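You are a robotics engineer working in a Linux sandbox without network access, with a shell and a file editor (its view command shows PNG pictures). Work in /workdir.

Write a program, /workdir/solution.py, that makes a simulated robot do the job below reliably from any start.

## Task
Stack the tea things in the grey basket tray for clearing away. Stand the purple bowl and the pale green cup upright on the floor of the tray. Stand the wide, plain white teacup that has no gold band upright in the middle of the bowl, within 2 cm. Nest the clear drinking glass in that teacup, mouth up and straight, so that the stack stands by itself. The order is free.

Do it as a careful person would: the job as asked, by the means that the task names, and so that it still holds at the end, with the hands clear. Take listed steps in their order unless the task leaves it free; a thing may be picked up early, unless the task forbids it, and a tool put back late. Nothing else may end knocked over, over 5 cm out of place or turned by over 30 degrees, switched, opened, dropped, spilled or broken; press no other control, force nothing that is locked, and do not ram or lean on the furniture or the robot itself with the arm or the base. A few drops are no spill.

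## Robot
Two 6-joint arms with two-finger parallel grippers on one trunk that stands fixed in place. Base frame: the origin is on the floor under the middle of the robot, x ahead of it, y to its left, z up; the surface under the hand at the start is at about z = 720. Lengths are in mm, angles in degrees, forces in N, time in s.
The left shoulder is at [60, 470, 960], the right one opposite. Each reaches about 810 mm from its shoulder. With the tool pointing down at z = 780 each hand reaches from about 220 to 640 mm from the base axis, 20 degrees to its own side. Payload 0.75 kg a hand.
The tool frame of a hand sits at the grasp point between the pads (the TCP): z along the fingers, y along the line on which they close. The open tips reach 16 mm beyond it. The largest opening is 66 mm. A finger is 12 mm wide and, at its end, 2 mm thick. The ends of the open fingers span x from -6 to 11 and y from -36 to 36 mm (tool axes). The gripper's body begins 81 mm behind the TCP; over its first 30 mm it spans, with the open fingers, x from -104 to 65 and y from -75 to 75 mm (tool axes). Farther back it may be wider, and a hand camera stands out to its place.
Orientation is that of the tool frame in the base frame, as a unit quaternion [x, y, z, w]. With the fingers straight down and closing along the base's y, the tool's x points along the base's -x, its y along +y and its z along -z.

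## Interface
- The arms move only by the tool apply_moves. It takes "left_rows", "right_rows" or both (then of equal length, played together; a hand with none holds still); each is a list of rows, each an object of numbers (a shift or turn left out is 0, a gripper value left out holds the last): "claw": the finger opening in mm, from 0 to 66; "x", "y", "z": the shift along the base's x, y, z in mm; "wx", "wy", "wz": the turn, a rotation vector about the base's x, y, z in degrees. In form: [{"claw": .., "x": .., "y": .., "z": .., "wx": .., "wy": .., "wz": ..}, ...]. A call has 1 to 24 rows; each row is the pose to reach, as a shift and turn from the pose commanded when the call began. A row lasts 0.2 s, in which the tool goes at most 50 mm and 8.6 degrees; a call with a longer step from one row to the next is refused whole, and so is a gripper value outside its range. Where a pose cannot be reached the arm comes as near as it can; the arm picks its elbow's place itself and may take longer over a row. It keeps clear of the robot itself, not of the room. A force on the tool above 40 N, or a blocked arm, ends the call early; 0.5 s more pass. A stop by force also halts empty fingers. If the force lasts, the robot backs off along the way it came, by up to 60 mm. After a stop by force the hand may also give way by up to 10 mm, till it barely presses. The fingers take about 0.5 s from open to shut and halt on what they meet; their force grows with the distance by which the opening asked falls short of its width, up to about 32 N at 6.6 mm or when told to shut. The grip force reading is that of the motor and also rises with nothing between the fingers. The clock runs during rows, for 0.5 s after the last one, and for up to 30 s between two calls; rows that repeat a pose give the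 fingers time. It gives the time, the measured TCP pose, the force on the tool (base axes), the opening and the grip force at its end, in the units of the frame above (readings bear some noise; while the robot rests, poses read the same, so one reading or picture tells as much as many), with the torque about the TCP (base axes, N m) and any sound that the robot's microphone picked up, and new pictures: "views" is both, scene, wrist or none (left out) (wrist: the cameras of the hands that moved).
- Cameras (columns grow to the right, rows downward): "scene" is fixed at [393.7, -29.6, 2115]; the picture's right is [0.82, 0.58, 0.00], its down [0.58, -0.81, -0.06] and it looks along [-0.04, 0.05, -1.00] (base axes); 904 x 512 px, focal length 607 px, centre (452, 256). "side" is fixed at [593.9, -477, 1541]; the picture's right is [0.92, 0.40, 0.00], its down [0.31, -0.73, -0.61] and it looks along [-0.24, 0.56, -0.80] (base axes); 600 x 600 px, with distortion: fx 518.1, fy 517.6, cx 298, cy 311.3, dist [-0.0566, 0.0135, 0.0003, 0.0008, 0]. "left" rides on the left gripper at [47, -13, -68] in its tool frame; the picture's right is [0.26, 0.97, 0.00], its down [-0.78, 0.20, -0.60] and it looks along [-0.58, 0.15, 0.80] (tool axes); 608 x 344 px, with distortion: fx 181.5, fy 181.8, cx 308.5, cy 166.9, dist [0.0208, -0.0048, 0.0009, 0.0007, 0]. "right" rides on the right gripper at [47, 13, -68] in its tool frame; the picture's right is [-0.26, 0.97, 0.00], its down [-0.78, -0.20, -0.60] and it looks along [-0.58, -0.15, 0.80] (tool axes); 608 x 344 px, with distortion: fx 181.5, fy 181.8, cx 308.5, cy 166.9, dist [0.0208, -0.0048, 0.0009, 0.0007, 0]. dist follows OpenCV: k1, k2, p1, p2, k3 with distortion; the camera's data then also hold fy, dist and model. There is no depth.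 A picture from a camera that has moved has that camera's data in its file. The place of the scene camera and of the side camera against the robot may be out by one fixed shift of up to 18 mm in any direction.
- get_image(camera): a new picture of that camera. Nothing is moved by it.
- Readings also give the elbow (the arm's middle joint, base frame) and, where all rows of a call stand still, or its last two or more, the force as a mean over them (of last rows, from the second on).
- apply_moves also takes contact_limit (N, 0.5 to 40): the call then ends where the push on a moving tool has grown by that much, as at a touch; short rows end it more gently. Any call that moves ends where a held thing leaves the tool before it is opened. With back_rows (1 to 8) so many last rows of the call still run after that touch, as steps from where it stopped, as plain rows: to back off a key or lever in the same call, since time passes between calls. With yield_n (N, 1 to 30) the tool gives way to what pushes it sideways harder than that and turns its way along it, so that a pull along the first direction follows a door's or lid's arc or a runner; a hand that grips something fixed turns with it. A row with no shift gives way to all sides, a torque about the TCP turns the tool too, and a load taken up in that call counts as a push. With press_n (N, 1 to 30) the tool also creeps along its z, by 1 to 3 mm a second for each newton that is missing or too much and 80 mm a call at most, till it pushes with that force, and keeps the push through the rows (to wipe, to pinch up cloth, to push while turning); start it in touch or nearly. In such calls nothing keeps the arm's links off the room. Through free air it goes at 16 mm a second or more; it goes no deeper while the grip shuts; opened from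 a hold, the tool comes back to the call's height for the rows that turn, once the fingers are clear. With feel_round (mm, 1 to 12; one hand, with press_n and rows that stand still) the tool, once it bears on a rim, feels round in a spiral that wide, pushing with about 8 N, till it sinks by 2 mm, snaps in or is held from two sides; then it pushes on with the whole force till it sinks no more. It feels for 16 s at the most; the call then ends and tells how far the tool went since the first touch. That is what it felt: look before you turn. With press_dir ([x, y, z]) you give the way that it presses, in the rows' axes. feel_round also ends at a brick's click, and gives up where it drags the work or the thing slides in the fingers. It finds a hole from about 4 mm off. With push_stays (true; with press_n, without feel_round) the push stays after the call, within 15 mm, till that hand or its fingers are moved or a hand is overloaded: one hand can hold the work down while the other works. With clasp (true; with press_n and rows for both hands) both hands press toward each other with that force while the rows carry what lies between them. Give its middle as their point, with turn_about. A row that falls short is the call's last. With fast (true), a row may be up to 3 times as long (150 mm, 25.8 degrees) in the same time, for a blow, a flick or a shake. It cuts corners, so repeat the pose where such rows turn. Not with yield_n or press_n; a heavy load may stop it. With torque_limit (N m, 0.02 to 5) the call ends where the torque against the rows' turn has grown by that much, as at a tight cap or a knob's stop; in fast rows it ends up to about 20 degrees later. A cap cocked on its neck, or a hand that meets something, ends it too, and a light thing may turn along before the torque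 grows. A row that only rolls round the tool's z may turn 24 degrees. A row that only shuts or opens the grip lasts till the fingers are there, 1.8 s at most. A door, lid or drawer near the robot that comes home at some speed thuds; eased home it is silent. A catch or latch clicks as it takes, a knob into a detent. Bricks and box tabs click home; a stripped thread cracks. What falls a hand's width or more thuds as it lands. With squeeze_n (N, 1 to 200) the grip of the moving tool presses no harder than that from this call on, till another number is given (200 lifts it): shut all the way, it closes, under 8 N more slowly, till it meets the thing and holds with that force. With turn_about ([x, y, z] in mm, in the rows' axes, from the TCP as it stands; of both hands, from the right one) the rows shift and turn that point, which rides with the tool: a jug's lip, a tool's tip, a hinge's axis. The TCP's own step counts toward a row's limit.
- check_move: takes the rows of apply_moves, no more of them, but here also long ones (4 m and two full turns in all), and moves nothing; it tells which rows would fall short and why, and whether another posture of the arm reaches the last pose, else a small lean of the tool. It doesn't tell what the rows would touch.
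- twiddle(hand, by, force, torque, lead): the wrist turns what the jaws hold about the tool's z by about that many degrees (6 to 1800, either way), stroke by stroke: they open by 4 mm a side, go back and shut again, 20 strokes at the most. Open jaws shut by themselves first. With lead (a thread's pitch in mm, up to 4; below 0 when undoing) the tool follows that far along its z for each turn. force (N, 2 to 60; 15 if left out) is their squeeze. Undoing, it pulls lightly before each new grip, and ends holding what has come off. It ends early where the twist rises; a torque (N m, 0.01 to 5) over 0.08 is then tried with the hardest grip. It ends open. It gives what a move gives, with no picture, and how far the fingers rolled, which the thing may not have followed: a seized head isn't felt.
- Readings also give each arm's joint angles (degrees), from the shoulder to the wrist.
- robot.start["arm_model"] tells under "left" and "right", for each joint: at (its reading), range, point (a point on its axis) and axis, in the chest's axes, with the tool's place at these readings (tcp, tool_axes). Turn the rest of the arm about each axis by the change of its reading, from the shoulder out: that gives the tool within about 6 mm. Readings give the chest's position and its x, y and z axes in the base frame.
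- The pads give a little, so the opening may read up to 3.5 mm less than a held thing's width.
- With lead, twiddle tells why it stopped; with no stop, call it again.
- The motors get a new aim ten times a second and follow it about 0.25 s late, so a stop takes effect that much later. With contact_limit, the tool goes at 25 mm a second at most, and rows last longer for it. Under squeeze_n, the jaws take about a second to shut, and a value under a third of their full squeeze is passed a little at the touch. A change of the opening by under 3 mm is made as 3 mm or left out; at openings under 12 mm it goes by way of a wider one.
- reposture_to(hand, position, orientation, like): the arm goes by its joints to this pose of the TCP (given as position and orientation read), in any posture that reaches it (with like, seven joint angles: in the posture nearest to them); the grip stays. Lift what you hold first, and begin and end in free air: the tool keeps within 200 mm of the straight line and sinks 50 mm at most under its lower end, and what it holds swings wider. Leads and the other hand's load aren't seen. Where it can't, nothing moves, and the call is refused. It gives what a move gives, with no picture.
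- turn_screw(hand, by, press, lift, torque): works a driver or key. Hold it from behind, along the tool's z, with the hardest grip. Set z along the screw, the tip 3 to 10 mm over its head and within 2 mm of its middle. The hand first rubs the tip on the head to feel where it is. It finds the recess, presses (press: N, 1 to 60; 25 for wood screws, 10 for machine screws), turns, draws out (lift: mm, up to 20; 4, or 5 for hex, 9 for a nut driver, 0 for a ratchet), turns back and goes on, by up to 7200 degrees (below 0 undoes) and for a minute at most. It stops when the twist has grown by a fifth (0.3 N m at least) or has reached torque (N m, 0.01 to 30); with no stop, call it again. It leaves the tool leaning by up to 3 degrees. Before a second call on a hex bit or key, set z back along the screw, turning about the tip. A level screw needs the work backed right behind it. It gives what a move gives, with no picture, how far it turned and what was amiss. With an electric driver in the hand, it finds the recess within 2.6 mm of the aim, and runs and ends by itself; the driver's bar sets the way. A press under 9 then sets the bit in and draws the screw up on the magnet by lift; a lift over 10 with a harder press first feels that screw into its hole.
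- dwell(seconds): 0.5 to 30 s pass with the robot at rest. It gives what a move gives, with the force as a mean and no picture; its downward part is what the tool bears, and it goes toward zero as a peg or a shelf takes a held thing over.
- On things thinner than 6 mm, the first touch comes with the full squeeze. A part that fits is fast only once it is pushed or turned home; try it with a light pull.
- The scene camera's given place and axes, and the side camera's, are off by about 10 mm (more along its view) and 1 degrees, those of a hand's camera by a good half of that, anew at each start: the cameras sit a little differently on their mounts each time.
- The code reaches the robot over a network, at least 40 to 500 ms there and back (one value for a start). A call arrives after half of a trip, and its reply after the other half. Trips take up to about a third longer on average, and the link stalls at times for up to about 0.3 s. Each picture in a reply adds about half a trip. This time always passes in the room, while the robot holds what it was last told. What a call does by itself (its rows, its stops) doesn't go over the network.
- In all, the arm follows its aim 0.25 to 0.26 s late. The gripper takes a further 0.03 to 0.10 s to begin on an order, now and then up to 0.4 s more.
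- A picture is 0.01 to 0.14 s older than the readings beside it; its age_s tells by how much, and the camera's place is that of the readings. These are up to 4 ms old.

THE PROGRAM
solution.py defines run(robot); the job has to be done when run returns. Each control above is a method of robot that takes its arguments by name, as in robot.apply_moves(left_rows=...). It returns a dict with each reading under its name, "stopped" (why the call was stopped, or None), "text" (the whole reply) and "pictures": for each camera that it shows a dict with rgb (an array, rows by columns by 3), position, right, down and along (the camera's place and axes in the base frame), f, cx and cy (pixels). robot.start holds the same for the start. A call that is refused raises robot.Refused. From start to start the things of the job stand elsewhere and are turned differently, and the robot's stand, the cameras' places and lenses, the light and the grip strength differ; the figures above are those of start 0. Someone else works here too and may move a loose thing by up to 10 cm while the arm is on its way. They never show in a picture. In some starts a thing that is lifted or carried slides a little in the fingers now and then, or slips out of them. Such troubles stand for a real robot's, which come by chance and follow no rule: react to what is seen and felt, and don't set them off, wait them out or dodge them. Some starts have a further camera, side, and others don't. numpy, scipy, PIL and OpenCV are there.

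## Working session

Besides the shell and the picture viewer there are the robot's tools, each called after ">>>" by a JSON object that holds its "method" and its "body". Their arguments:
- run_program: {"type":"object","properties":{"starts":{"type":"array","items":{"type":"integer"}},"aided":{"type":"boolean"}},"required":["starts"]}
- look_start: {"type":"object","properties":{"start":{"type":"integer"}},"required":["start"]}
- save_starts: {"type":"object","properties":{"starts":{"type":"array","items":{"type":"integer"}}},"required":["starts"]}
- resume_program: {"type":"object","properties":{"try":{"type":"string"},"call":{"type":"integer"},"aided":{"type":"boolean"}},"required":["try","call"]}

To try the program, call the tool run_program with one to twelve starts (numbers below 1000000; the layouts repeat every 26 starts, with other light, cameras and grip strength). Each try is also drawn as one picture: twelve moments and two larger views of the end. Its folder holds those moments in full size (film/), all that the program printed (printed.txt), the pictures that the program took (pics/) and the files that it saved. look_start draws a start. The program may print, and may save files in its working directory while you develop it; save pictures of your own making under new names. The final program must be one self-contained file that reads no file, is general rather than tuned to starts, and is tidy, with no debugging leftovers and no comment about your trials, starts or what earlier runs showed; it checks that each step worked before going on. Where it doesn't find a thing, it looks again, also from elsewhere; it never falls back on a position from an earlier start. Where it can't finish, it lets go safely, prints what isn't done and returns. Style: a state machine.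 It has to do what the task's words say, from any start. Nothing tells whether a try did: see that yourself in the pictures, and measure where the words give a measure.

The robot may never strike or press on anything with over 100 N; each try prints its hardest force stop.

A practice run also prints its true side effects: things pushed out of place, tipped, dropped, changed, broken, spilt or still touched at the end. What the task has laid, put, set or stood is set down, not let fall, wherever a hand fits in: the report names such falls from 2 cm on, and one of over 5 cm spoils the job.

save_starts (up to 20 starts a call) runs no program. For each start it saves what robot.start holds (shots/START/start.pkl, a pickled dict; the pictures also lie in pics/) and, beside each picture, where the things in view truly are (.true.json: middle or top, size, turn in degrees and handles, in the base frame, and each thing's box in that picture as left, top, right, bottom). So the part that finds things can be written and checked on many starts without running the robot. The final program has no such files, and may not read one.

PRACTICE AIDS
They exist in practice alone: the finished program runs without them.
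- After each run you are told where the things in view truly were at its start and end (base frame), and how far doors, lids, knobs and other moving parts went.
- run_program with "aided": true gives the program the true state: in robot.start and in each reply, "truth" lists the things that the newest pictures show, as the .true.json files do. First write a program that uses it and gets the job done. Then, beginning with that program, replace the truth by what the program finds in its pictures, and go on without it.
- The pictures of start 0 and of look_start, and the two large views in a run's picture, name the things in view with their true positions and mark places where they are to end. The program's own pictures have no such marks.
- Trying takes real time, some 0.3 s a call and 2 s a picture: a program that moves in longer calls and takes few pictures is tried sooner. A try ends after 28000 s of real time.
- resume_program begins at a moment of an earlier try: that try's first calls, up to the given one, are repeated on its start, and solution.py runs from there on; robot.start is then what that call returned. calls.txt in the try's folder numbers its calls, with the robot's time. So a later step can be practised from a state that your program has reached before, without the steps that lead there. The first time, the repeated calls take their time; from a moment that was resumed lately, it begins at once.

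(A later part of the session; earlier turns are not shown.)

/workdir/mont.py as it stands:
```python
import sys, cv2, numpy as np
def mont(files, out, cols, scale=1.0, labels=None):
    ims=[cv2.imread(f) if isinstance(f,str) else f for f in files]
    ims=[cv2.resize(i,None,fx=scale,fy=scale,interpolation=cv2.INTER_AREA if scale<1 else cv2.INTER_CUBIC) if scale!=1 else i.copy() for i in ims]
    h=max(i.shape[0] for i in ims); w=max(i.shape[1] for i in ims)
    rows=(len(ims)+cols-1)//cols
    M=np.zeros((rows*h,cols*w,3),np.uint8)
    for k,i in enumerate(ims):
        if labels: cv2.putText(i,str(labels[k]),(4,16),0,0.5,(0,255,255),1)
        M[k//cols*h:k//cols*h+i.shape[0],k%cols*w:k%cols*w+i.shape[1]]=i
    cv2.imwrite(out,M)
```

```bash
cd /workdir && for s in 113 115 109; do echo "=== $s"; sed -n '1,/== approach/p' runs/035_start$s/trace.txt | grep -v guess | cut -c1-260 | sed 's/ v 30 err.*elb/ elb/' ; done
```

```text
=== 113
  0 == survey None cpu 0
  1   move left [ 270.  450. 1040.] elb 121 j6 6 
  2   move right [ 270. -450. 1040.] elb 121 j6 6 
  3   fit#0 scene tray 148/0.97
  3  locate tray 1 True [479.5 -24.2 720.   -0.   -0.   89.6] TRUE [460. -11. 720.] tilt 0 yaw -90.0
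  3 == calibrate None cpu 2
  4   move left [393.8  76.7 992. ] elb 53 j6 0 
  5   fit#1 left -1 48/0.85 1 45/0.16
  5   fit#2 left tray 114/0.68
  6   move left [404.   80.3 874.9] elb 56 j6 -33 
  7   fit#3 left -1 57/0.91 1 54/0.93
  7   fit#4 left tray 73/0.90
  9   move left [465.1  61.1 898.5] elb 52 j6 95 
 10   fit#5 left -1 57/0.49 1 55/0.76
 10   fit#6 left tray 86/0.63
 11   move left [397.   71.6 924.9] elb 54 j6 53 
 12   fit#7 left -1 57/0.70 1 55/0.69
 12   fit#8 left tray 123/0.67
 13   move left [ 270.  450. 1040.] elb 121 j6 6 
 14   move right [ 410.2 -100.   992. ] elb 56 j6 -0 
 15   fit#9 right -1 41/0.39 1 41/0.98
 15   fit#10 right tray 109/0.81
 16   move right [422.  -90.7 874.9] elb 53 j6 -37 
 17   fit#11 right -1 41/0.41 1 40/0.88
 17   fit#12 right tray 179/0.97
 19   move right [472.3 -85.9 898.5] elb 57 j6 88 
 20   fit#13 right -1 41/0.51 1 39/0.46
 20   fit#14 right tray 109/1.00
 21   move right [415.6 -78.  924.9] elb 49 j6 49 
 22   fit#15 right -1 41/0.39 1 40/0.85
 22   fit#16 right tray 113/1.00
 24   move right [ 270. -450. 1040.] elb 121 j6 2 
 24 [(array([ 0.8, -1.1, -0.7, -0.8,  1.6, -1.2]), array([-10.3,   0.8,   9.7,  -0.3,  -0.4,  -0.2])), (array([-3.8, -0.2, -0.4,  5.1,  0.1,  3.6]), array([ 2.6,  4. , -6.2, -0.1, -0.2,  0. ]))]
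 24 == choose None cpu 3
 25   fit#17 scene tray 148/0.97
 26   fit#18 side tray 177/0.96
 26   fit#19 left bowl 0/0.00 bowl 0/0.00 bowl 8/0.00 bowl 46/0.17 bowl 19/1.00 bowl 79/0.66 bowl 51/1.00
 26  locate bowl 10 True [349.7 364.6 719.9  -0.   -0.    0. ] TRUE [321. 372. 720.] tilt 0 yaw 56.0
 26   fit#20 left teacup 54/0.56 teacup 29/0.76 teacup 56/0.05 teacup 18/0.39 teacup 0/0.00 teacup 0/0.00 teacup 27/0.00 teacup 35/0.11 teacup 35/0.09
 26   fit#21 left teacup 0/0.00 teacup 0/0.00 teacup 25/0.12 teacup 61/0.26 teacup 25/0.00 teacup 33/0.27 teacup 15/0.33 teacup 32/0.50 teacup 48/0.25
 26   fit#22 left teacup 0/0.00 teacup 10/0.20 teacup 0/0.00 teacup 24/0.21 teacup 19/0.21 teacup 13/0.38 teacup 42/0.19 teacup 0/0.00 teacup 26/0.23 teacup 23/0.17
 26  locate teacup 10 False [0. 0. 0. 0. 0. 0.] TRUE [520.  240.5 720. ] tilt 0 yaw -90.0
 26   fit#23 left cup 0/0.00 cup 0/0.00 cup 23/0.04 cup 53/0.91 cup 9/1.00 cup 31/0.97 cup 18/1.00 cup 28/0.96 cup 39/0.74
 26  locate cup 10 True [ 447.6 -248.7  720.1    0.    -0.   -92. ] TRUE [ 435.  -239.5  720. ] tilt 0 yaw -90.0
 26   fit#24 left glass 10/0.00 glass 0/0.00 glass 0/0.00 glass 0/0.00 glass 0/0.00 glass 0/0.00 glass 174/0.69 glass 76/0.67 glass 106/0.56
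 26  locate glass 10 True [ 332.9 -244.7  720.1    0.    -0.     0. ] TRUE [ 320. -240.  720.] tilt 0 yaw -90.0
 26 == plan bowl cpu 7
 26  grip left [ 22.2 -73.7  60. ]  pitch 0
 26 == approach bowl cpu 8
=== 115
  0 == survey None cpu 0
  1   move left [ 270.  450. 1040.] elb 121 j6 6 
  2   move right [ 270. -450. 1040.] elb 121 j6 5 
  3   fit#0 scene tray 152/1.00
  3  locate tray 1 True [439.7 -40.  720.   -0.   -0.   86.3] TRUE [410. -17. 720.] tilt 0 yaw 86.0
  3 == calibrate None cpu 2
  4   move left [360.7  66.2 992. ] elb 58 j6 -0 
  5   fit#1 left -1 48/1.00 1 45/0.71
  5   fit#2 left tray 105/0.74
  6   move left [388.   53.5 874.9] elb 51 j6 -33 
  7   fit#3 left -1 48/0.98 1 45/1.00
  7   fit#4 left tray 154/0.76
  9   move left [443.3  57.3 898.5] elb 56 j6 92 
 10   fit#5 left -1 47/0.91 1 45/0.49
 10   fit#6 left tray 92/0.65
 11   move left [386.5  54.1 924.9] elb 49 j6 52 
 12   fit#7 left -1 48/0.77 1 46/0.26
 12   fit#8 left tray 117/0.62
 14   move left [ 270.  450. 1040.] elb 121 j6 4 
 15   move right [400.1 -91.1 992. ] elb 55 j6 0 
 16   fit#9 right -1 42/0.36 1 43/0.91
 16   fit#10 right tray 112/1.00
 17   move right [400.3 -85.1 874.9] elb 59 j6 -30 
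 18   fit#11 right -1 41/1.00 1 42/1.00
 18   fit#12 right tray 164/0.93
 20   move right [458.2 -71.8 898.5] elb 57 j6 95 
 21   fit#13 right -1 41/0.73 1 43/0.02
 21   fit#14 right tray 132/1.00
 22   move right [386.4 -81.8 924.9] elb 60 j6 55 
 23   fit#15 right -1 41/0.61 1 43/0.98
 23   fit#16 right tray 112/1.00
 24   move right [ 270. -450. 1040.] elb 121 j6 8 
 24 [(array([ 3.4, -0.3,  0.3, -1.8, -1. , -0.2]), array([-6.4,  1. ,  0.1, -0.3, -0.4,  0. ])), (array([-3.3,  0.3, -0.3, -0.4,  0.2, -2.7]), array([ 2.4, -0.2, -4.7,  0.1,  0.1,  0.1]))]
 24 == choose None cpu 3
 25   fit#17 scene tray 152/1.00
 26   fit#18 side tray 188/0.94
 26   fit#19 left bowl 23/0.00 bowl 0/0.00 bowl 27/0.00 bowl 72/0.04 bowl 18/1.00 bowl 0/0.00 bowl 9/0.78 bowl 63/1.00 bowl 91/1.00
 26  locate bowl 10 True [342.4 262.4 720.    0.   -0.    0. ] TRUE [312. 281. 720.] tilt 0 yaw 32.0
 26   fit#20 left teacup 56/0.95 teacup 0/0.00 teacup 52/0.90 teacup 6/0.33 teacup 0/0.00 teacup 0/0.00 teacup 25/0.00 teacup 31/0.06 teacup 52/0.02
 26   fit#21 left teacup 50/0.10 teacup 25/0.04 teacup 54/0.07 teacup 13/0.08 teacup 5/1.00 teacup 0/0.00 teacup 17/0.88 teacup 31/0.97 teacup 55/0.98
 26   fit#22 left teacup 15/0.00 teacup 0/0.00 teacup 25/0.12 teacup 35/0.46 teacup 0/0.00 teacup 29/0.45 teacup 16/0.06 teacup 36/0.22 teacup 37/0.27
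 26  locate teacup 10 False [0. 0. 0. 0. 0. 0.] TRUE [520.  240.5 720. ] tilt 0 yaw -90.0
 26   fit#23 left cup 13/0.00 cup 0/0.00 cup 21/0.14 cup 36/0.97 cup 0/0.00 cup 34/0.97 cup 4/1.00 cup 29/0.97 cup 31/0.97
 26  locate cup 10 True [ 454.3 -262.6  720.    -0.     0.   -92. ] TRUE [ 435.  -239.5  720. ] tilt 0 yaw -90.0
 26   fit#24 left glass 0/0.00 glass 73/0.27 glass 0/0.00 glass 20/0.40 glass 0/0.00 glass 0/0.00 glass 0/0.00 glass 155/0.68 glass 76/0.66 glass 86/0.67
 26   fit#25 right glass 123/0.36 glass 0/0.00 glass 33/0.09 glass 7/0.29 glass 42/0.12 glass 28/0.04
 26   fit#26 left glass 0/0.00 glass 71/0.23 glass 89/0.22
 26  locate glass 10 True [ 339.7 -258.2  720.    -0.    -0.    -0. ] TRUE [ 320. -240.  720.] tilt 0 yaw -90.0
 26 == plan bowl cpu 8
 26  grip left [-36.4 -67.8  60. ]  pitch -0
 26 == approach bowl cpu 9
=== 109
  0 == survey None cpu 0
  1   move left [ 270.  450. 1040.] elb 121 j6 6 
  2   move right [ 270. -450. 1040.] elb 121 j6 6 
  3   fit#0 scene tray 158/1.00
  3  locate tray 1 True [472.2 -64.4 720.   -0.   -0.  101.1] TRUE [448. -22. 720.] tilt 0 yaw -79.0
  3 == calibrate None cpu 2
  4   move left [379.1  56.2 992. ] elb 50 j6 0 
  5   fit#1 left -1 41/0.93 1 42/0.71
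  5   fit#2 left tray 124/0.73
  6   move left [394.3  64.2 874.9] elb 52 j6 -32 
  7   fit#3 left -1 41/0.98 1 41/0.93
  7   fit#4 left tray 167/0.71
  9   move left [451.1  58.7 898.5] elb 56 j6 91 
 10   fit#5 left -1 41/0.98 1 41/0.56
 10   fit#6 left tray 113/0.63
 11   move left [380.   68.9 924.9] elb 58 j6 54 
 12   fit#7 left -1 41/1.00 1 41/0.73
 12   fit#8 left tray 115/0.72
 13   move left [ 270.  450. 1040.] elb 121 j6 5 
 14   move right [406.6 -90.5 992. ] elb 53 j6 -0 
 15   fit#9 right -1 44/0.68 1 46/0.98
 15   fit#10 right tray 110/0.97
 16   move right [417.1 -78.2 874.9] elb 50 j6 -34 
 17   fit#11 right -1 44/1.00 1 46/0.98
 17   fit#12 right tray 148/0.97
 19   move right [462.2 -81.1 898.5] elb 59 j6 91 
 20   fit#13 right -1 44/0.59 1 47/0.04
 20   fit#14 right tray 117/1.00
 21   move right [404.5 -75.  924.9] elb 52 j6 51 
 22   fit#15 right -1 43/0.14 1 47/0.47
 22   fit#16 right tray 121/1.00
 23   move right [ 270. -450. 1040.] elb 121 j6 4 
 23 [(array([ 2.6,  0.7, -0.2, -3.3,  2.1,  0.1]), array([ 1.9, -2.2, -4.9, -0. , -0.3,  0.1])), (array([-1. ,  0.2, -0.2, -1.4,  0.9,  1.7]), array([ 2.9, -2.7,  0.1, -0.2, -0.2,  0.1]))]
 23 == choose None cpu 3
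 24   fit#17 scene tray 158/1.00
 25   fit#18 side tray 180/1.00
 25   fit#19 left bowl 0/0.00 bowl 0/0.00 bowl 0/0.00 bowl 68/0.04 bowl 12/1.00 bowl 0/0.00 bowl 61/0.93 bowl 61/1.00
 25  locate bowl 10 True [337.6 344.8 720.   -0.   -0.   -0. ] TRUE [324. 354. 720.] tilt 0 yaw 135.0
 25   fit#20 left teacup 52/0.96 teacup 30/0.87 teacup 48/0.94 teacup 12/0.83 teacup 0/0.00 teacup 0/0.00 teacup 43/0.05 teacup 33/0.00 teacup 39/0.05
 25   fit#21 left teacup 51/0.08 teacup 34/0.15 teacup 51/0.24 teacup 15/0.00 teacup 0/0.00 teacup 0/0.00 teacup 30/0.80 teacup 31/0.97 teacup 40/0.90
 25   fit#22 right teacup 54/0.11 teacup 0/0.00 teacup 0/0.00
 25  locate teacup 10 False [0. 0. 0. 0. 0. 0.] TRUE [520.  240.5 720. ] tilt 0 yaw -90.0
 25   fit#23 left cup 0/0.00 cup 0/0.00 cup 23/0.13 cup 37/0.97 cup 0/0.00 cup 25/0.92 cup 23/1.00 cup 29/1.00 cup 39/0.87
 25   fit#24 right cup 26/0.50 cup 0/0.00 cup 17/0.00
 25  locate cup 10 True [ 438.9 -250.9  720.     0.     0.   -92. ] TRUE [ 435.  -239.5  720. ] tilt 0 yaw -90.0
 25   fit#25 left glass 0/0.00 glass 33/0.06 glass 0/0.00 glass 0/0.00 glass 0/0.00 glass 0/0.00 glass 0/0.00 glass 165/0.62 glass 72/0.65 glass 97/0.70
 25   fit#26 scene glass 72/0.43 glass 77/0.16
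 25   fit#27 scene glass 72/0.26 glass 75/0.25
 25  locate glass 10 True [ 324.7 -249.5  720.    -0.    -0.    -0. ] TRUE [ 320. -240.  720.] tilt 0 yaw -90.0
 25 == plan bowl cpu 7
 25  grip left [  2.4 -76.9  60. ]  pitch 0
 25 == approach bowl cpu 8
```

```bash
cd /workdir && ls && wc -l src/*.py && cat ov.py && cat snap.py
```

```text
ba.py
cands.pkl
cap.py
devtools.py
e1.py
e2.py
e3.py
e4.py
e5.py
e6.py
e7.py
ed.py
exp_head.py
extra.py
f1.py
f2.py
f3.py
f3a.txt
f3b.txt
fault.py
fing.pkl
fitdev.py
g1.py
g2.py
g3.py
geo.py
gr.py
h1.py
h2.py
h3.py
h4.py
hs.py
k1.py
k2.py
k3.py
k4.py
k5.py
k6.py
k7.py
keys.txt
kin.py
lg.py
lg2.py
lib.py
mk.py
mkkeys.py
mks.sh
mont.py
noside.py
old
ov.py
pics
replay.py
runs
shot.py
shots
sl.py
snap.py
solution.py
src
st.py
stage.py
stage_t.py
stageplan.py
start0
t1.py
t10.py
t11.py
t12.py
t2.py
t3.py
t4.py
t5.py
t6.py
t7.py
t8.py
t9.py
topple.py
tv.py
v
views.pkl
views2.pkl
x1.py
  174 src/p1_geometry.py
  124 src/p2_shapes.py
  303 src/p3_vision.py
   86 src/p4_scan.py
  169 src/p5_arm.py
  271 src/p6_world.py
  169 src/p7_plan.py
  361 src/p8_job.py
 1657 total
import sys,pickle,glob,numpy as np,cv2
from mont import mont
d=sorted(glob.glob('/workdir/runs/%s*'%sys.argv[1]))[-1]; L=pickle.load(open(d+'/log.pkl','rb')); O=pickle.load(open(d+'/over.pkl','rb'))
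cols=int(sys.argv[2]); sc=float(sys.argv[3]); ims=[]
for a in sys.argv[4:]:
    ks=[int(k) for k in a.split('+')]; i,c,_=O[ks[0]]
    im=((L[i][2]['pictures'][c]['rgb'][...,::-1]/255.)**.7*255).astype(np.uint8); im=cv2.resize(im,None,fx=sc,fy=sc,interpolation=cv2.INTER_CUBIC)
    for k in ks:
        for u,v,h in O[k][2]: cv2.circle(im,(int((u+.5)*sc),int((v+.5)*sc)),1,(0,255,0) if h else (0,0,255),-1)
    ims.append(im)
mont(ims,'/workdir/v/a.png',cols,1,sys.argv[4:])
import pickle,glob,numpy as np,cv2
import lib as S
from lib import *
from mont import mont
np.set_printoptions(precision=1,suppress=True,linewidth=200,formatter={'float':lambda x:'%5.1f'%x})
class R:
    def __init__(s,log): s.log=log; s.start=log[0][2]
    def get_image(s,camera): return s.log[s.i][2]
def snaps(pat,pick=lambda s:True):
    for d in sorted(glob.glob(('/workdir/runs/%s*'%pat if pat[-1]!='/' else '/workdir/runs/'+pat[:-1]))):
        log=pickle.load(open(d+'/log.pkl','rb')); r=R(log); w=World(r)
        for s in pickle.load(open(d+'/snaps.pkl','rb')):
            if not pick(s): continue
            for k,sl in s['slot'].items(): assert w.belief.slot[k]==sl,k
            w.belief.restore((s['mean'],s['cov'])); w.known=set(s['known']); w.grey=dict(s['grey']); w.homes=dict(s.get('homes',{})); r.i=s['i']; w.last_held=dict(s.get('last_held',{}))
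            w.reply=[l[2] for l in log[:s['i']+1] if isinstance(l[2],dict) and 'left_joint angles' in l[2]][-1]
            s['run']=d.split('/')[-1]; s['rgb']=log[s['i']][2]['pictures'][s['camera']]['rgb']
            for k in ('held','grip'):
                if s[k] is not None: s[k]=Pose(*s[k])
            yield s,w,w.view(s['camera'])
def truepose(s,k):
    o=s['truth'][k]; return Pose(np.r_[o['centre'][:2],o['foot_top_z'][0]]-{'teacup':12.5,'cup':14.5}.get(k,0)*heading(o['yaw']),turn(UP*o['yaw']))
def draw(s,sets,sc=2,crop=None):
    im=((s['rgb'][...,::-1]/255.)**.7*255).astype(np.uint8); im=cv2.resize(im,None,fx=sc,fy=sc,interpolation=cv2.INTER_CUBIC)
    for px,c in sets:
        for u,v in px: cv2.circle(im,(int((u+.5)*sc),int((v+.5)*sc)),1,c,-1)
    if crop is not None:
        u,v,w,h=crop; im=cv2.getRectSubPix(im,(int(w*sc),int(h*sc)),(float(u*sc),float(v*sc)))
    return im
```

```bash
cd /workdir && cat src/p1_geometry.py src/p2_shapes.py src/p3_vision.py
```

```text
"""Stack the tea things in the tray.

Each vessel is found by its rim, fitted to the pictures' edges, pinched by its wall and set down under
the eye of the hand's camera. The same fits tell how far the arms' readings and the cameras are out.
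Lengths are in mm and angles in degrees.
"""
from functools import lru_cache, partial
from itertools import product

import cv2
import numpy as np
from scipy.ndimage import map_coordinates, maximum_filter
from scipy.spatial.distance import cdist
from scipy.spatial.transform import Rotation

RAD = np.pi / 180
UP = np.array([0.0, 0.0, 1.0])
DOWN = np.diag([-1.0, 1.0, -1.0])
TABLE_Z = 720.0
CLEAR_Z = 885.0
HANDS = {"left": 1, "right": -1}


class Trouble(Exception):
    """A step has not worked."""


# ---------------------------------------------------------------- geometry

def turn(vector):
    """Rotation matrix of a rotation vector in degrees."""
    return cv2.Rodrigues(np.asarray(vector, float) * RAD)[0]


def turn_of(matrix):
    return Rotation.from_matrix(matrix).as_rotvec(degrees=True)


def unit(v):
    return v / (np.linalg.norm(v, axis=-1, keepdims=True) + 1e-12)


def heading(degrees):
    return np.array([np.cos(degrees * RAD), np.sin(degrees * RAD), 0.0])


def bearing(v):
    return np.arctan2(v[1], v[0]) / RAD


def wrap(degrees):
    return (degrees + 180.0) % 360.0 - 180.0


def between(a, b, count):
    share = np.linspace(0, 1, count).reshape((-1,) + (1,) * np.ndim(a))
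    return a + share * (b - a)


def squared(matrix):
    """The rotation nearest to a matrix of rounded axes."""
    u, _, vt = np.linalg.svd(matrix)
    return u @ vt


class Pose:
    """A rigid placement: p is its origin, the columns of R are its axes."""

    def __init__(self, p, R=None):
        self.p = np.array(p, float)
        self.R = np.eye(3) if R is None else np.array(R, float)

    @classmethod
    def of(cls, numbers):
        """From x, y, z, lean about x, lean about y and yaw."""
        return cls(numbers[:3], turn([numbers[3], numbers[4], 0]) @ turn(UP * numbers[5]))

    def numbers(self):
        return np.r_[self.p, self.lean()[:2], bearing(self.upright().R[:, 0])]

    def rates(self):
        """The shift and the turn that go with each of this pose's numbers, as columns."""
        numbers = self.numbers()
        return np.transpose([self.error_to(Pose.of(numbers + step / 10)) * 10 for step in np.eye(6)])

    def lean(self):
        """The rotation vector that takes the vertical to this pose's z."""
        return unit(np.cross(UP, self.R[:, 2])) * np.arccos(np.clip(self.R[2, 2], -1, 1)) / RAD

    def tilt(self):
        return np.linalg.norm(self.lean())

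    def upright(self):
        return Pose(self.p, turn(-self.lean()) @ self.R)

    def __matmul__(self, other):
        return Pose(self.p + self.R @ other.p, self.R @ other.R)

    def inverse(self):
        return Pose(-self.R.T @ self.p, self.R.T)

    def out(self, points):
        return points @ self.R.T + self.p

    def into(self, points):
        return (points - self.p) @ self.R

    def shifted(self, shift):
        return Pose(self.p + shift, self.R)

    def at_height(self, z):
        return Pose([self.p[0], self.p[1], z], self.R)

    def error_to(self, other):
        """The shift and the turn that take this pose to another."""
        return np.r_[other.p - self.p, turn_of(other.R @ self.R.T)]


class Chain:
    """The kinematics of one arm, from the robot's own arm model."""

    def __init__(self, model, chest):
        self.used = [i for i, axis in enumerate(model["axis"]) if np.linalg.norm(axis) > 0.5]
        self.at = np.array(model["at"])[self.used]
        self.range = np.array(model["range"])[self.used]
        self.points = chest.out(np.array(model["point"])[self.used])
        self.axes = unit(np.array(model["axis"])[self.used]) @ chest.R.T
        self.tool = chest @ Pose(model["tcp"], squared(np.array(model["tool_axes"]).T))
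        self.shoulder, elbow, wrist = self.points[[1, 2, 4]]
        self.reach = np.linalg.norm(elbow - self.shoulder) + np.linalg.norm(wrist - elbow)
        self.wrist = self.tool.into(wrist)

    def forward(self, joints):
        """The tool's pose, and its shift and turn for each degree of each joint."""
        R, t, points, axes = np.eye(3), np.zeros(3), [], []
        for point, axis, angle in zip(self.points, self.axes, joints - self.at):
            points.append(R @ point + t)
            axes.append(R @ axis)
            step = turn(axis * angle)
            t, R = t + R @ (point - step @ point), R @ step
        tool = Pose(t, R) @ self.tool
        return tool, np.hstack([np.cross(axes, tool.p - points) * RAD, axes]).T

    def inverse(self, pose):
        """The joints that reach a pose with the elbow up, or None."""
        if np.linalg.norm(pose.out(self.wrist) - self.shoulder) > self.reach:
            return None
        joints = self.at.copy()
        for free in (5, 6):
            for _ in range(25):
                tool, jacobian = self.forward(joints)
                error = tool.error_to(pose)
                if free == 5:
                    error[3:] = np.cross(tool.R[:, 2], pose.R[:, 2]) / RAD
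                    jacobian[3:] -= np.outer(tool.R[:, 2], tool.R[:, 2] @ jacobian[3:])
                if np.abs(error).max() < (1.0 if free == 5 else 0.02):
                    break
                step = np.linalg.lstsq(jacobian[:, :free], error, rcond=1e-4)[0]
                joints[:free] += step * min(1.0, 30 / np.abs(step).max())
            else:
                return None
            if free == 5:
                joints[5] += turn_of(pose.R @ tool.R.T) @ self.forward(joints)[1][3:, 5]
        return wrap(joints)

    def follow(self, joints, poses):
        """The joints along a way of poses that starts near the given joints."""
        track = []
        for pose in poses:
            for _ in range(2):
                tool, jacobian = self.forward(joints)
                joints = joints + np.clip(np.linalg.lstsq(jacobian, tool.error_to(pose), rcond=1e-3)[0], -15, 15)
            track.append(joints)
        return np.array(track)


# ------------------------------------------------------------------ shapes

class Shape:
    """An open vessel: rings of (radius, height) from the rim down, round a point or a rectangle.

    seat: how high over its foot a thing stands in it. handle: how far its handle reaches along its x.
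    pinch: the radius and the lean of its wall at the rim, and how deep the fingers take it.
    looks: the lowest and highest contrast to what is round it, greenness and blueness.
    lying: its tilt when it has fallen over. waist: a height at which it fits between the open fingers.
    """

    STEPS = 72

    def __init__(self, label, rings, seat=0, core=(0, 0), handle=0, flange=0, channel="light",
                 pinch=None, looks=None, lying=None, waist=None):
        self.label, self.seat, self.handle, self.flange = label, seat, handle, flange
        self.channel, self.pinch, self.looks, self.lying, self.waist = channel, pinch, looks, lying, waist
        self.rings, self.core = np.array(rings, float), np.array(core, float)
        self.radius, self.height = self.rings[0]
        self.clear = channel == "clear"
        self.least_support = 0.42 if self.clear else 0.5
        self.points = np.vstack([self.ring(*ring) for ring in self.rings])
        self.bulk = np.vstack([self.ring(0.6 * self.radius_at(height), height, 5)
                               for height in np.linspace(10, self.height - 10, 4)])
        corners = self.rings - [1.5, 0]
        if flange:
            corners = np.insert(corners, 1, corners[0] - [flange, 0], 0)
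        self.profile = between(corners[:-1], corners[1:], 24).reshape(-1, 2)
        arc = np.linspace(-100, 100, 14 if handle else 0) * RAD
        self.handle_points = np.c_[self.radius + (handle - self.radius - 3) * np.cos(arc), 0 * arc,
                                   self.height - 24 + 18 * np.sin(arc)]

    def ring(self, radius, height, steps=STEPS):
        angles = (np.arange(steps) + 0.5) * 2 * np.pi / steps
        spokes = np.c_[np.cos(angles), np.sin(angles)]
        return np.c_[spokes * radius + np.sign(spokes) * self.core, np.full(steps, height)]

    def spread(self, points):
        """How far points in the shape's own frame lie from its axis or core; below 0 within the core."""
        beyond = np.abs(points[..., :2]) - self.core
        return np.linalg.norm(np.maximum(beyond, 0), axis=-1) + np.minimum(beyond.max(-1), 0)

    def middle(self, pose):
        return pose.out(UP * self.height / 2)

    def radius_at(self, height):
        return np.interp(height, self.rings[::-1, 1], self.rings[::-1, 0])

    def laid(self, point, way):
        """Its pose on its side, with its middle over a point of the table and its mouth pointing that way."""
        axes = turn(heading(way + 90) * self.lying)
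        points = self.points @ axes.T
        return Pose(np.r_[point[:2] - points[:, :2].mean(0), TABLE_Z - points[:, 2].min()], axes)

    def gap(self, points, wall=True):
        """The least room between points in the shape's own frame and its wall or handle."""
        near = points[(points[:, 2] < self.height + 20) & (self.spread(points) < self.radius + 50)]
        gaps = [20.0]
        if len(near) and wall:
            gaps.append(cdist(np.c_[self.spread(near), near[:, 2]], self.profile).min() - 1.5)
        if len(near) and self.handle:
            gaps.append(cdist(near, self.handle_points).min() - 5)
        return min(gaps)

    def grip(self, azimuth, flip, pitch, share):
        """The tool's pose in the shape's own frame with the wall between the fingers, by a share of the depth."""
        radius, lean, depth = self.pinch
        spoke = heading(azimuth)
        axes = turn(np.cross(UP, spoke) * lean) @ turn(UP * (azimuth - 90 * flip)) @ DOWN @ turn([0, pitch, 0])
        down_wall = -(UP + spoke * np.tan(lean * RAD)) * depth * share
        return Pose(spoke * radius + UP * self.height + down_wall, axes) @ Pose([-FINGER_MIDDLE, 0, 0])

    def across(self, pose, flip, pitch):
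        """The tool's pose with the fingers either side of the vessel's waist, as it lies."""
        axes = turn(UP * (bearing(pose.R[:, 2]) + 90 + 90 * flip)) @ DOWN @ turn([0, pitch, 0])
        return Pose(pose.out(UP * self.waist), axes) @ Pose([-FINGER_MIDDLE, 0, 0])


def fallen(pose):
    return pose.tilt() > 25


SHAPES = {
    "tray": Shape("grey tray", [(39, 67.5), (23, 3)], seat=3, core=(97, 137.3)),
    "bowl": Shape("purple bowl", [(88, 78), (62.8, 0)], seat=4, flange=7, channel="purple",
                  pinch=(82.4, 17, 18), looks=[(-9, 9), (-9, -0.1), (0.3, 9)]),
    "teacup": Shape("white teacup", [(44, 61), (41.6, 40), (38.8, 25), (30.4, 12), (22.6, 0)], seat=10,
                    handle=69, lying=58, pinch=(42, 8, 16), looks=[(0, 9), (-0.1, 0.05), (-0.2, 0.15)]),
    "cup": Shape("pale green cup", [(33.7, 69.5), (31.6, 8), (24.6, 0)], handle=62, lying=88,
                 pinch=(31.7, 1, 18), looks=[(-0.2, 9), (0.05, 0.2), (-0.35, 0)]),
    "glass": Shape("drinking glass", [(35.8, 107.7), (27.3, 0)], channel="clear", lying=85, waist=26,
                   pinch=(34, 4.5, 22), looks=[(-0.8, 0.4), (-0.15, 0.15), (-0.3, 0.3)]),
}

# One finger, as x, distance outward from its pad, and z: its two convex parts and its tip's outline.
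FINGER = [
    np.array([(7, 0, 16), (7, 3, 16), (-2, 0, 16), (-2, 3, 16),
              (19, 4, -38), (19, 25, -38), (-21, 4, -38), (-21, 22, -38)], float),
    np.array([(20, 4, -36), (20, 24, -36), (27, 6, -48), (27, 27, -48), (22, 7, -62), (22, 27, -62),
              (-21, 4, -38), (-30, 7, -62), (-30, 27, -62)], float),
]
FINGER_TIP = np.array([(14.4, 18.5, -20), (7.1, 3.2, 16), (7.1, 0, 16), (-2.2, 0, 16), (-15.2, 3.5, -20)])
FINGER_MIDDLE = 2.4
HAND_CAMERA = np.array([47.0, 0.0, -68.0])


def on_finger(points, opening, side):
    return (points + [0, opening / 2, 0]) * [1, side, 1]


def hull_points(corners):
    first, second = np.triu_indices(len(corners), 1)
    return between(corners[first], corners[second], 10).reshape(-1, 3)


@lru_cache(maxsize=None)
def hand_points(opening):
    """Points all over the fingers, the camera and the front of the gripper's body."""
    camera = np.array([(x, y, -55) for x in (30, 70) for y in (-35, 35)], float)
    body = np.array([(x, y, -81) for x in (-104, 65) for y in (-75, 75)], float)
    fingers = [on_finger(hull_points(part), opening, side) for part in FINGER for side in (-1, 1)]
    return np.vstack(fingers + [hull_points(camera), hull_points(body)])


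# ------------------------------------------------------------------ vision

class Belief:
    """One Gaussian over named blocks of unknowns: mounts, joint offsets and the things' poses."""

    def __init__(self):
        self.mean, self.cov, self.slot = np.zeros(0), np.zeros((0, 0)), {}

    def __getitem__(self, name):
        return self.mean[self.slot[name]]

    def set(self, name, mean, sigma):
        if name not in self.slot:
            self.slot[name] = slice(len(self.mean), len(self.mean) + len(sigma))
            self.mean = np.pad(self.mean, (0, len(sigma)))
            self.cov = np.pad(self.cov, (0, len(sigma)))
        slot = self.slot[name]
        self.mean[slot] = mean
        self.cov[slot, :] = self.cov[:, slot] = 0
        self.loosen(name, sigma)

    def loosen(self, name, sigma):
        """Add doubt: one sigma for each unknown, or a matrix whose columns are independent errors."""
        root = np.diag(sigma) if np.ndim(sigma) == 1 else sigma
        self.cov[self.slot[name], self.slot[name]] += root @ root.T

    def save(self):
        return self.mean.copy(), self.cov.copy()

    def restore(self, saved):
        self.mean, self.cov = saved[0].copy(), saved[1].copy()


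class View:
    """One picture and the camera that took it."""

    def __init__(self, name, picture):
        self.name = name
        rgb = picture["rgb"].astype(np.float32)
        self.size = np.array(rgb.shape[1::-1])
        self.focal = np.array([picture["f"], picture.get("fy", picture["f"])])
        self.centre = np.array([picture["cx"], picture["cy"]])
        self.dist = np.array(picture.get("dist", np.zeros(5)), float)
        axes = np.array([picture["right"], picture["down"], picture["along"]], float).T
        self.given = self.pose = Pose(picture["position"], squared(axes))
        self.hidden = np.zeros(rgb.shape[:2], np.uint8)
        self.rgb = cv2.GaussianBlur(rgb, (0, 0), 0.7)
        light, purple = self.rgb.mean(2), self.rgb[..., 2] - self.rgb[..., 1]
        self.channels = {"light": self.rgb[..., 1], "purple": purple + 0.15 * light, "dark": -light,
                         "clear": 100 * np.log(light + 20)}

    def place(self, belief):
        """Put the camera where the belief has it; gives its shift and turn for each unknown."""
        error = belief[self.name]
        self.pose = Pose(self.given.p + error[:3], turn(error[3:]) @ self.given.R)
        jacobian = np.zeros((6, len(belief.mean)))
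        jacobian[:, belief.slot[self.name]] = np.eye(6)
        return jacobian

    def project(self, points):
        local = self.pose.into(points)
        flat = local[..., :2] / np.maximum(local[..., 2:], 1e-3)
        x, y = flat[..., 0], flat[..., 1]
        k1, k2, p1, p2, _ = self.dist
        r2 = np.minimum(x * x + y * y, 5.0)
        gain = 1 + k1 * r2 + k2 * r2 * r2
        bent = np.stack([x * gain + 2 * p1 * x * y + p2 * (r2 + 2 * x * x),
                         y * gain + 2 * p2 * x * y + p1 * (r2 + 2 * y * y)], -1)
        return np.clip(bent * self.focal + self.centre, -9000, 9000)

    def shows(self, pixels):
        inside = ((pixels > 3) & (pixels < self.size - 4)).all(-1)
        index = np.where(inside[..., None], pixels + 0.5, 0).astype(int)
        return inside & (self.hidden[index[..., 1], index[..., 0]] == 0)

    def sample(self, image, pixels):
        return map_coordinates(image, [pixels[..., 1], pixels[..., 0]], order=1, mode="nearest")

    def scale(self, point):
        """Pixels for each mm at a point."""
        return self.focal[0] / np.linalg.norm(point - self.pose.p)

    def overlooks(self, points):
        """Which points the camera looks down on steeply enough to make out a rim."""
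        rays = self.pose.p - points
        return np.linalg.norm(rays[..., :2], axis=-1) < 1.45 * rays[..., 2]

    def colours(self, points):
        """The logarithms of the colours at those of the points that are in view, darkest first."""
        pixels = self.project(points)
        columns, rows = (pixels[self.shows(pixels)] + 0.5).astype(int).T
        colours = np.log(self.rgb[rows, columns] + 5)
        return colours[np.argsort(colours.sum(1))]


class HandView(View):
    """A picture from a hand's camera, whose place follows from the arm's joints."""

    def __init__(self, arm, picture):
        super().__init__(arm.name, picture)
        self.arm, self.joints, self.opening = arm, arm.joints(), arm.opening()
        self.mount = arm.chain.forward(self.joints)[0].inverse() @ self.given

    def place(self, belief):
        self.tool, moves = self.arm.true_pose(self.joints)
        error = belief[self.name + " mount"]
        self.pose = self.tool @ Pose(self.mount.p + error[:3], turn(error[3:]) @ self.mount.R)
        lever = lever_arm(self.pose.p - self.tool.p)
        jacobian = np.zeros((6, len(belief.mean)))
        jacobian[:, belief.slot[self.name + " joints"]] = lever @ moves
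        jacobian[:, belief.slot[self.name + " play"]] = lever
        jacobian[:, belief.slot[self.name + " mount"]] = np.kron(np.eye(2), self.tool.R)
        return jacobian

    def finger_points(self, points, side):
        return self.tool.out(on_finger(points, self.opening, side))

    def hide_fingers(self, margin):
        self.hidden[:] = 0
        for side in (-1, 1):
            for part in FINGER:
                pixels = self.project(self.finger_points(hull_points(part), side)).astype(np.int32)
                cv2.fillConvexPoly(self.hidden, cv2.convexHull(pixels), 1)
        self.hidden = cv2.dilate(self.hidden, np.ones((2 * margin + 1,) * 2, np.uint8))


def lever_arm(offset):
    """What a body's shift and turn at one point come to at a point that lies offset from it."""
    lever = np.eye(6)
    lever[:3, 3:] = np.cross(np.eye(3), offset).T * RAD
    return lever


class Edges:
    """Points on a model's outline as one camera should see them, with their outward normals."""

    SPACING = 4.0

    def __init__(self, view, channel, starts, ends, keep=None, reach=np.inf):
        self.view, self.channel, self.reach = view, channel, reach
        counts = np.maximum(1, np.linalg.norm(ends - starts, axis=1).astype(int))
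        segment = np.repeat(np.arange(len(counts)), counts)
        share = np.concatenate([(np.arange(n) + 0.5) / n for n in counts])
        along = (ends - starts)[segment]
        points = starts[segment] + along * share[:, None]
        pixels = view.project(points)
        strides = np.minimum(np.linalg.norm(np.diff(pixels, axis=0), axis=1), self.SPACING)
        chosen = np.r_[True, np.diff(np.r_[0, np.cumsum(strides)] // self.SPACING) > 0]
        chosen &= view.shows(pixels)
        if keep is not None and chosen.any():
            chosen[chosen] = keep(points[chosen])
        self.points, self.pixels = points[chosen], pixels[chosen]
        self.tangents = unit(view.project(self.points + 0.2 * unit(along[chosen])) - self.pixels)
        self.normals = np.c_[-self.tangents[:, 1], self.tangents[:, 0]]
        self.slopes = np.stack([view.project(self.points + 0.1 * step) - self.pixels
                                for step in np.eye(3)], -1) * 10

    def flow(self, centre):
        """Each point's way in the picture for a shift of the model and a turn about a centre."""
        turning = np.cross((self.points - centre)[:, None], self.slopes) * RAD
        return np.concatenate([self.slopes, turning], -1)

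    def find(self, reach):
        """For each point the best falling edge along its normal: offset in pixels and strength.

        In the clear channel an edge may fall or rise.
        """
        reach = min(reach, self.reach)
        steps = np.arange(-reach - 1.5, reach + 1.6, 0.5)
        pixels = self.pixels[:, None] + self.normals[:, None] * steps[:, None]
        image = self.view.channels[self.channel]
        values = sum(self.view.sample(image, pixels + self.tangents[:, None] * aside)
                     for aside in (-1.5, 0, 1.5)) / 3
        fall, steps = (values[:, :-4] - values[:, 4:]) / 2, steps[3:-3]
        if self.channel == "clear":
            fall = np.abs(fall)
        before, here, after = fall[:, :-2], fall[:, 1:-1], fall[:, 2:]
        peaks = np.where((here >= before) & (here > after), here, 0)
        best = np.argmax(np.sqrt(np.maximum(peaks, 0)) * np.exp(-0.6 * (steps / reach) ** 2), 1)
        rows = np.arange(len(best))
        before, here, after = before[rows, best], here[rows, best], after[rows, best]
        finer = 0.25 * (after - before) / np.maximum(2 * here - before - after, 1e-3)
        return steps[best] + np.clip(finer, -0.5, 0.5), peaks[rows, best]


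def blocked(eye, points, shape, pose, margin=2.5):
    """Which of the points the wall of another vessel hides from the eye."""
    eye, points = pose.into(eye), pose.into(points)
    low = np.clip(points[:, 2], 0, None)
    heights = between(np.full(len(points), shape.height + margin), low, 6)
    rays = eye + (points - eye) * ((heights - eye[2]) / (points[:, 2] - eye[2]))[..., None]
    gaps = shape.spread(rays) - shape.radius_at(heights)
    return (low < shape.height + margin) & (gaps.min(0) < margin) & (gaps.max(0) > -margin)


def outline(view, channel, shape, pose, others):
    """The silhouette of a vessel, without what other vessels hide and without its handle.

    Seen into its mouth, a clear vessel shows both edges of its rim all round as well.
    They are sought close by, to tell them apart.
    """
    rimmed = shape.clear and (not fallen(pose) or unit(pose.into(view.pose.p) - UP * shape.height)[2] > 0.5)
    points = pose.out(shape.points)
    depth = np.maximum(view.pose.p[2] - points[:, 2:], 1.0)
    plan = 1000 * (points[:, :2] - view.pose.p[:2]) / depth
    first = cv2.convexHull(plan.astype(np.float32), returnPoints=False)[:, 0]
    second = np.roll(first, -1)
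    wanted = np.ones(len(first), bool)
    if shape.flange:
        wanted = first // shape.STEPS == second // shape.STEPS
    rims = []
    if rimmed:
        wanted = np.maximum(first, second) >= shape.STEPS
        rims = [pose.out(shape.ring(shape.radius - wall, shape.height)) for wall in (0, 2.5)]
    starts = np.vstack([points[first[wanted]]] + rims)
    ends = np.vstack([points[second[wanted]]] + [np.roll(rim, -1, 0) for rim in rims])

    def keep(candidates):
        seen = np.ones(len(candidates), bool)
        for other in others:
            seen &= ~blocked(view.pose.p, candidates, *other)
        if shape.handle:
            gaps = cdist(view.project(candidates), view.project(pose.out(shape.handle_points))).min(1)
            seen &= gaps > 6 * view.scale(pose.p)
        return seen

    return Edges(view, channel, starts, ends, keep, 3 if rimmed else np.inf)


class Sighting:
    """What one fit made of one model: its points in view, and the share that lie on an edge."""

    def __init__(self, edges):
        offsets, strengths = edges.find(3)
        self.count = len(offsets)
        self.support = np.mean((np.abs(offsets) < 1.3) & (strengths > 3)) if self.count else 0.0

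    def good(self, support):
        return self.count >= 12 and self.support >= support


def fit(belief, models, noise=1.5):
    """Move the belief till the models lie on the picture's edges; gives a Sighting for each.

    models() gives, for the belief as it stands, a dict of (edges, flow), flow being each point's way
    in the picture for each unknown.
    """
    prior, information = belief.mean.copy(), np.linalg.inv(belief.cov)
    search(belief, models, prior, information)
    for reach in (7, 5, 3, 2, 2):
        normal, pull = information.copy(), information @ (prior - belief.mean)
        for edges, flow in models().values():
            offsets, strengths = edges.find(reach)
            rows = np.einsum("nk,nkj->nj", edges.normals, flow)
            weights = np.clip(strengths / 6 - 0.3, 0, 1) / (1 + (offsets / (0.3 * reach)) ** 2) / noise ** 2
            normal += rows.T @ (rows * weights[:, None])
            pull += rows.T @ (weights * offsets)
        belief.mean += np.linalg.solve(normal, pull)
    cov = np.linalg.inv(normal)
    belief.cov = (cov + cov.T) / 2
    return {name: Sighting(edges) for name, (edges, _) in models().items()}


def search(belief, models, prior, information):
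    """Draw guesses from the belief, ever closer round the best one, to land near the right edges."""
    random = np.random.default_rng(0)
    root = np.linalg.cholesky(belief.cov)
    scale = 1.2
    while True:
        parts = [(edges, flow[::3] @ root) for edges, flow in models().values() if len(flow)]
        if not parts:
            return
        doubt = scale * max(np.median(np.linalg.norm(flow, axis=(1, 2))) for _, flow in parts)
        if doubt < 1.8:
            return
        flows = np.vstack([flow.reshape(-1, len(prior)) for _, flow in parts])
        _, sizes, ways = np.linalg.svd(flows, full_matrices=False)
        ways = ways[sizes > 1e-2 * sizes[0]]
        draws = scale * random.standard_normal((1500, len(ways))) @ ways
        draws[0] = 0
        off = belief.mean - prior + draws @ root.T
        score = -0.5 * np.einsum("ki,ki->k", off @ information, off)
        blur = float(np.clip(doubt / 5, 1.2, 5))
        for edges, flow in parts:
            pixels = edges.pixels[::3] + np.einsum("nij,kj->kni", flow, draws, optimize=True)
            score += edge_evidence(edges.view, edges.channel, pixels, edges.normals[::3], blur).sum(1)
        belief.mean += root @ draws[np.argmax(score)]
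        scale *= 0.55


def edge_evidence(view, channel, pixels, normals, blur):
    """From -1 to 1, how much the picture has an edge across each normal within about blur pixels."""
    image = view.channels[channel]
    if channel != "clear":
        smooth, step = cv2.GaussianBlur(image, (0, 0), blur), normals * blur
        return np.clip((view.sample(smooth, pixels - step) - view.sample(smooth, pixels + step)) / 25, -0.3, 1)
    down, right = np.gradient(image)
    doubled = (right + 1j * down) ** 2 / (right ** 2 + down ** 2 + 16)
    wanted = (normals[:, 0] + 1j * normals[:, 1]) ** 2
    return 1.5 * sum(view.sample(cv2.GaussianBlur(part(doubled), (0, 0), 0.7 * blur), pixels) * part(wanted)
                     for part in (np.real, np.imag))
```

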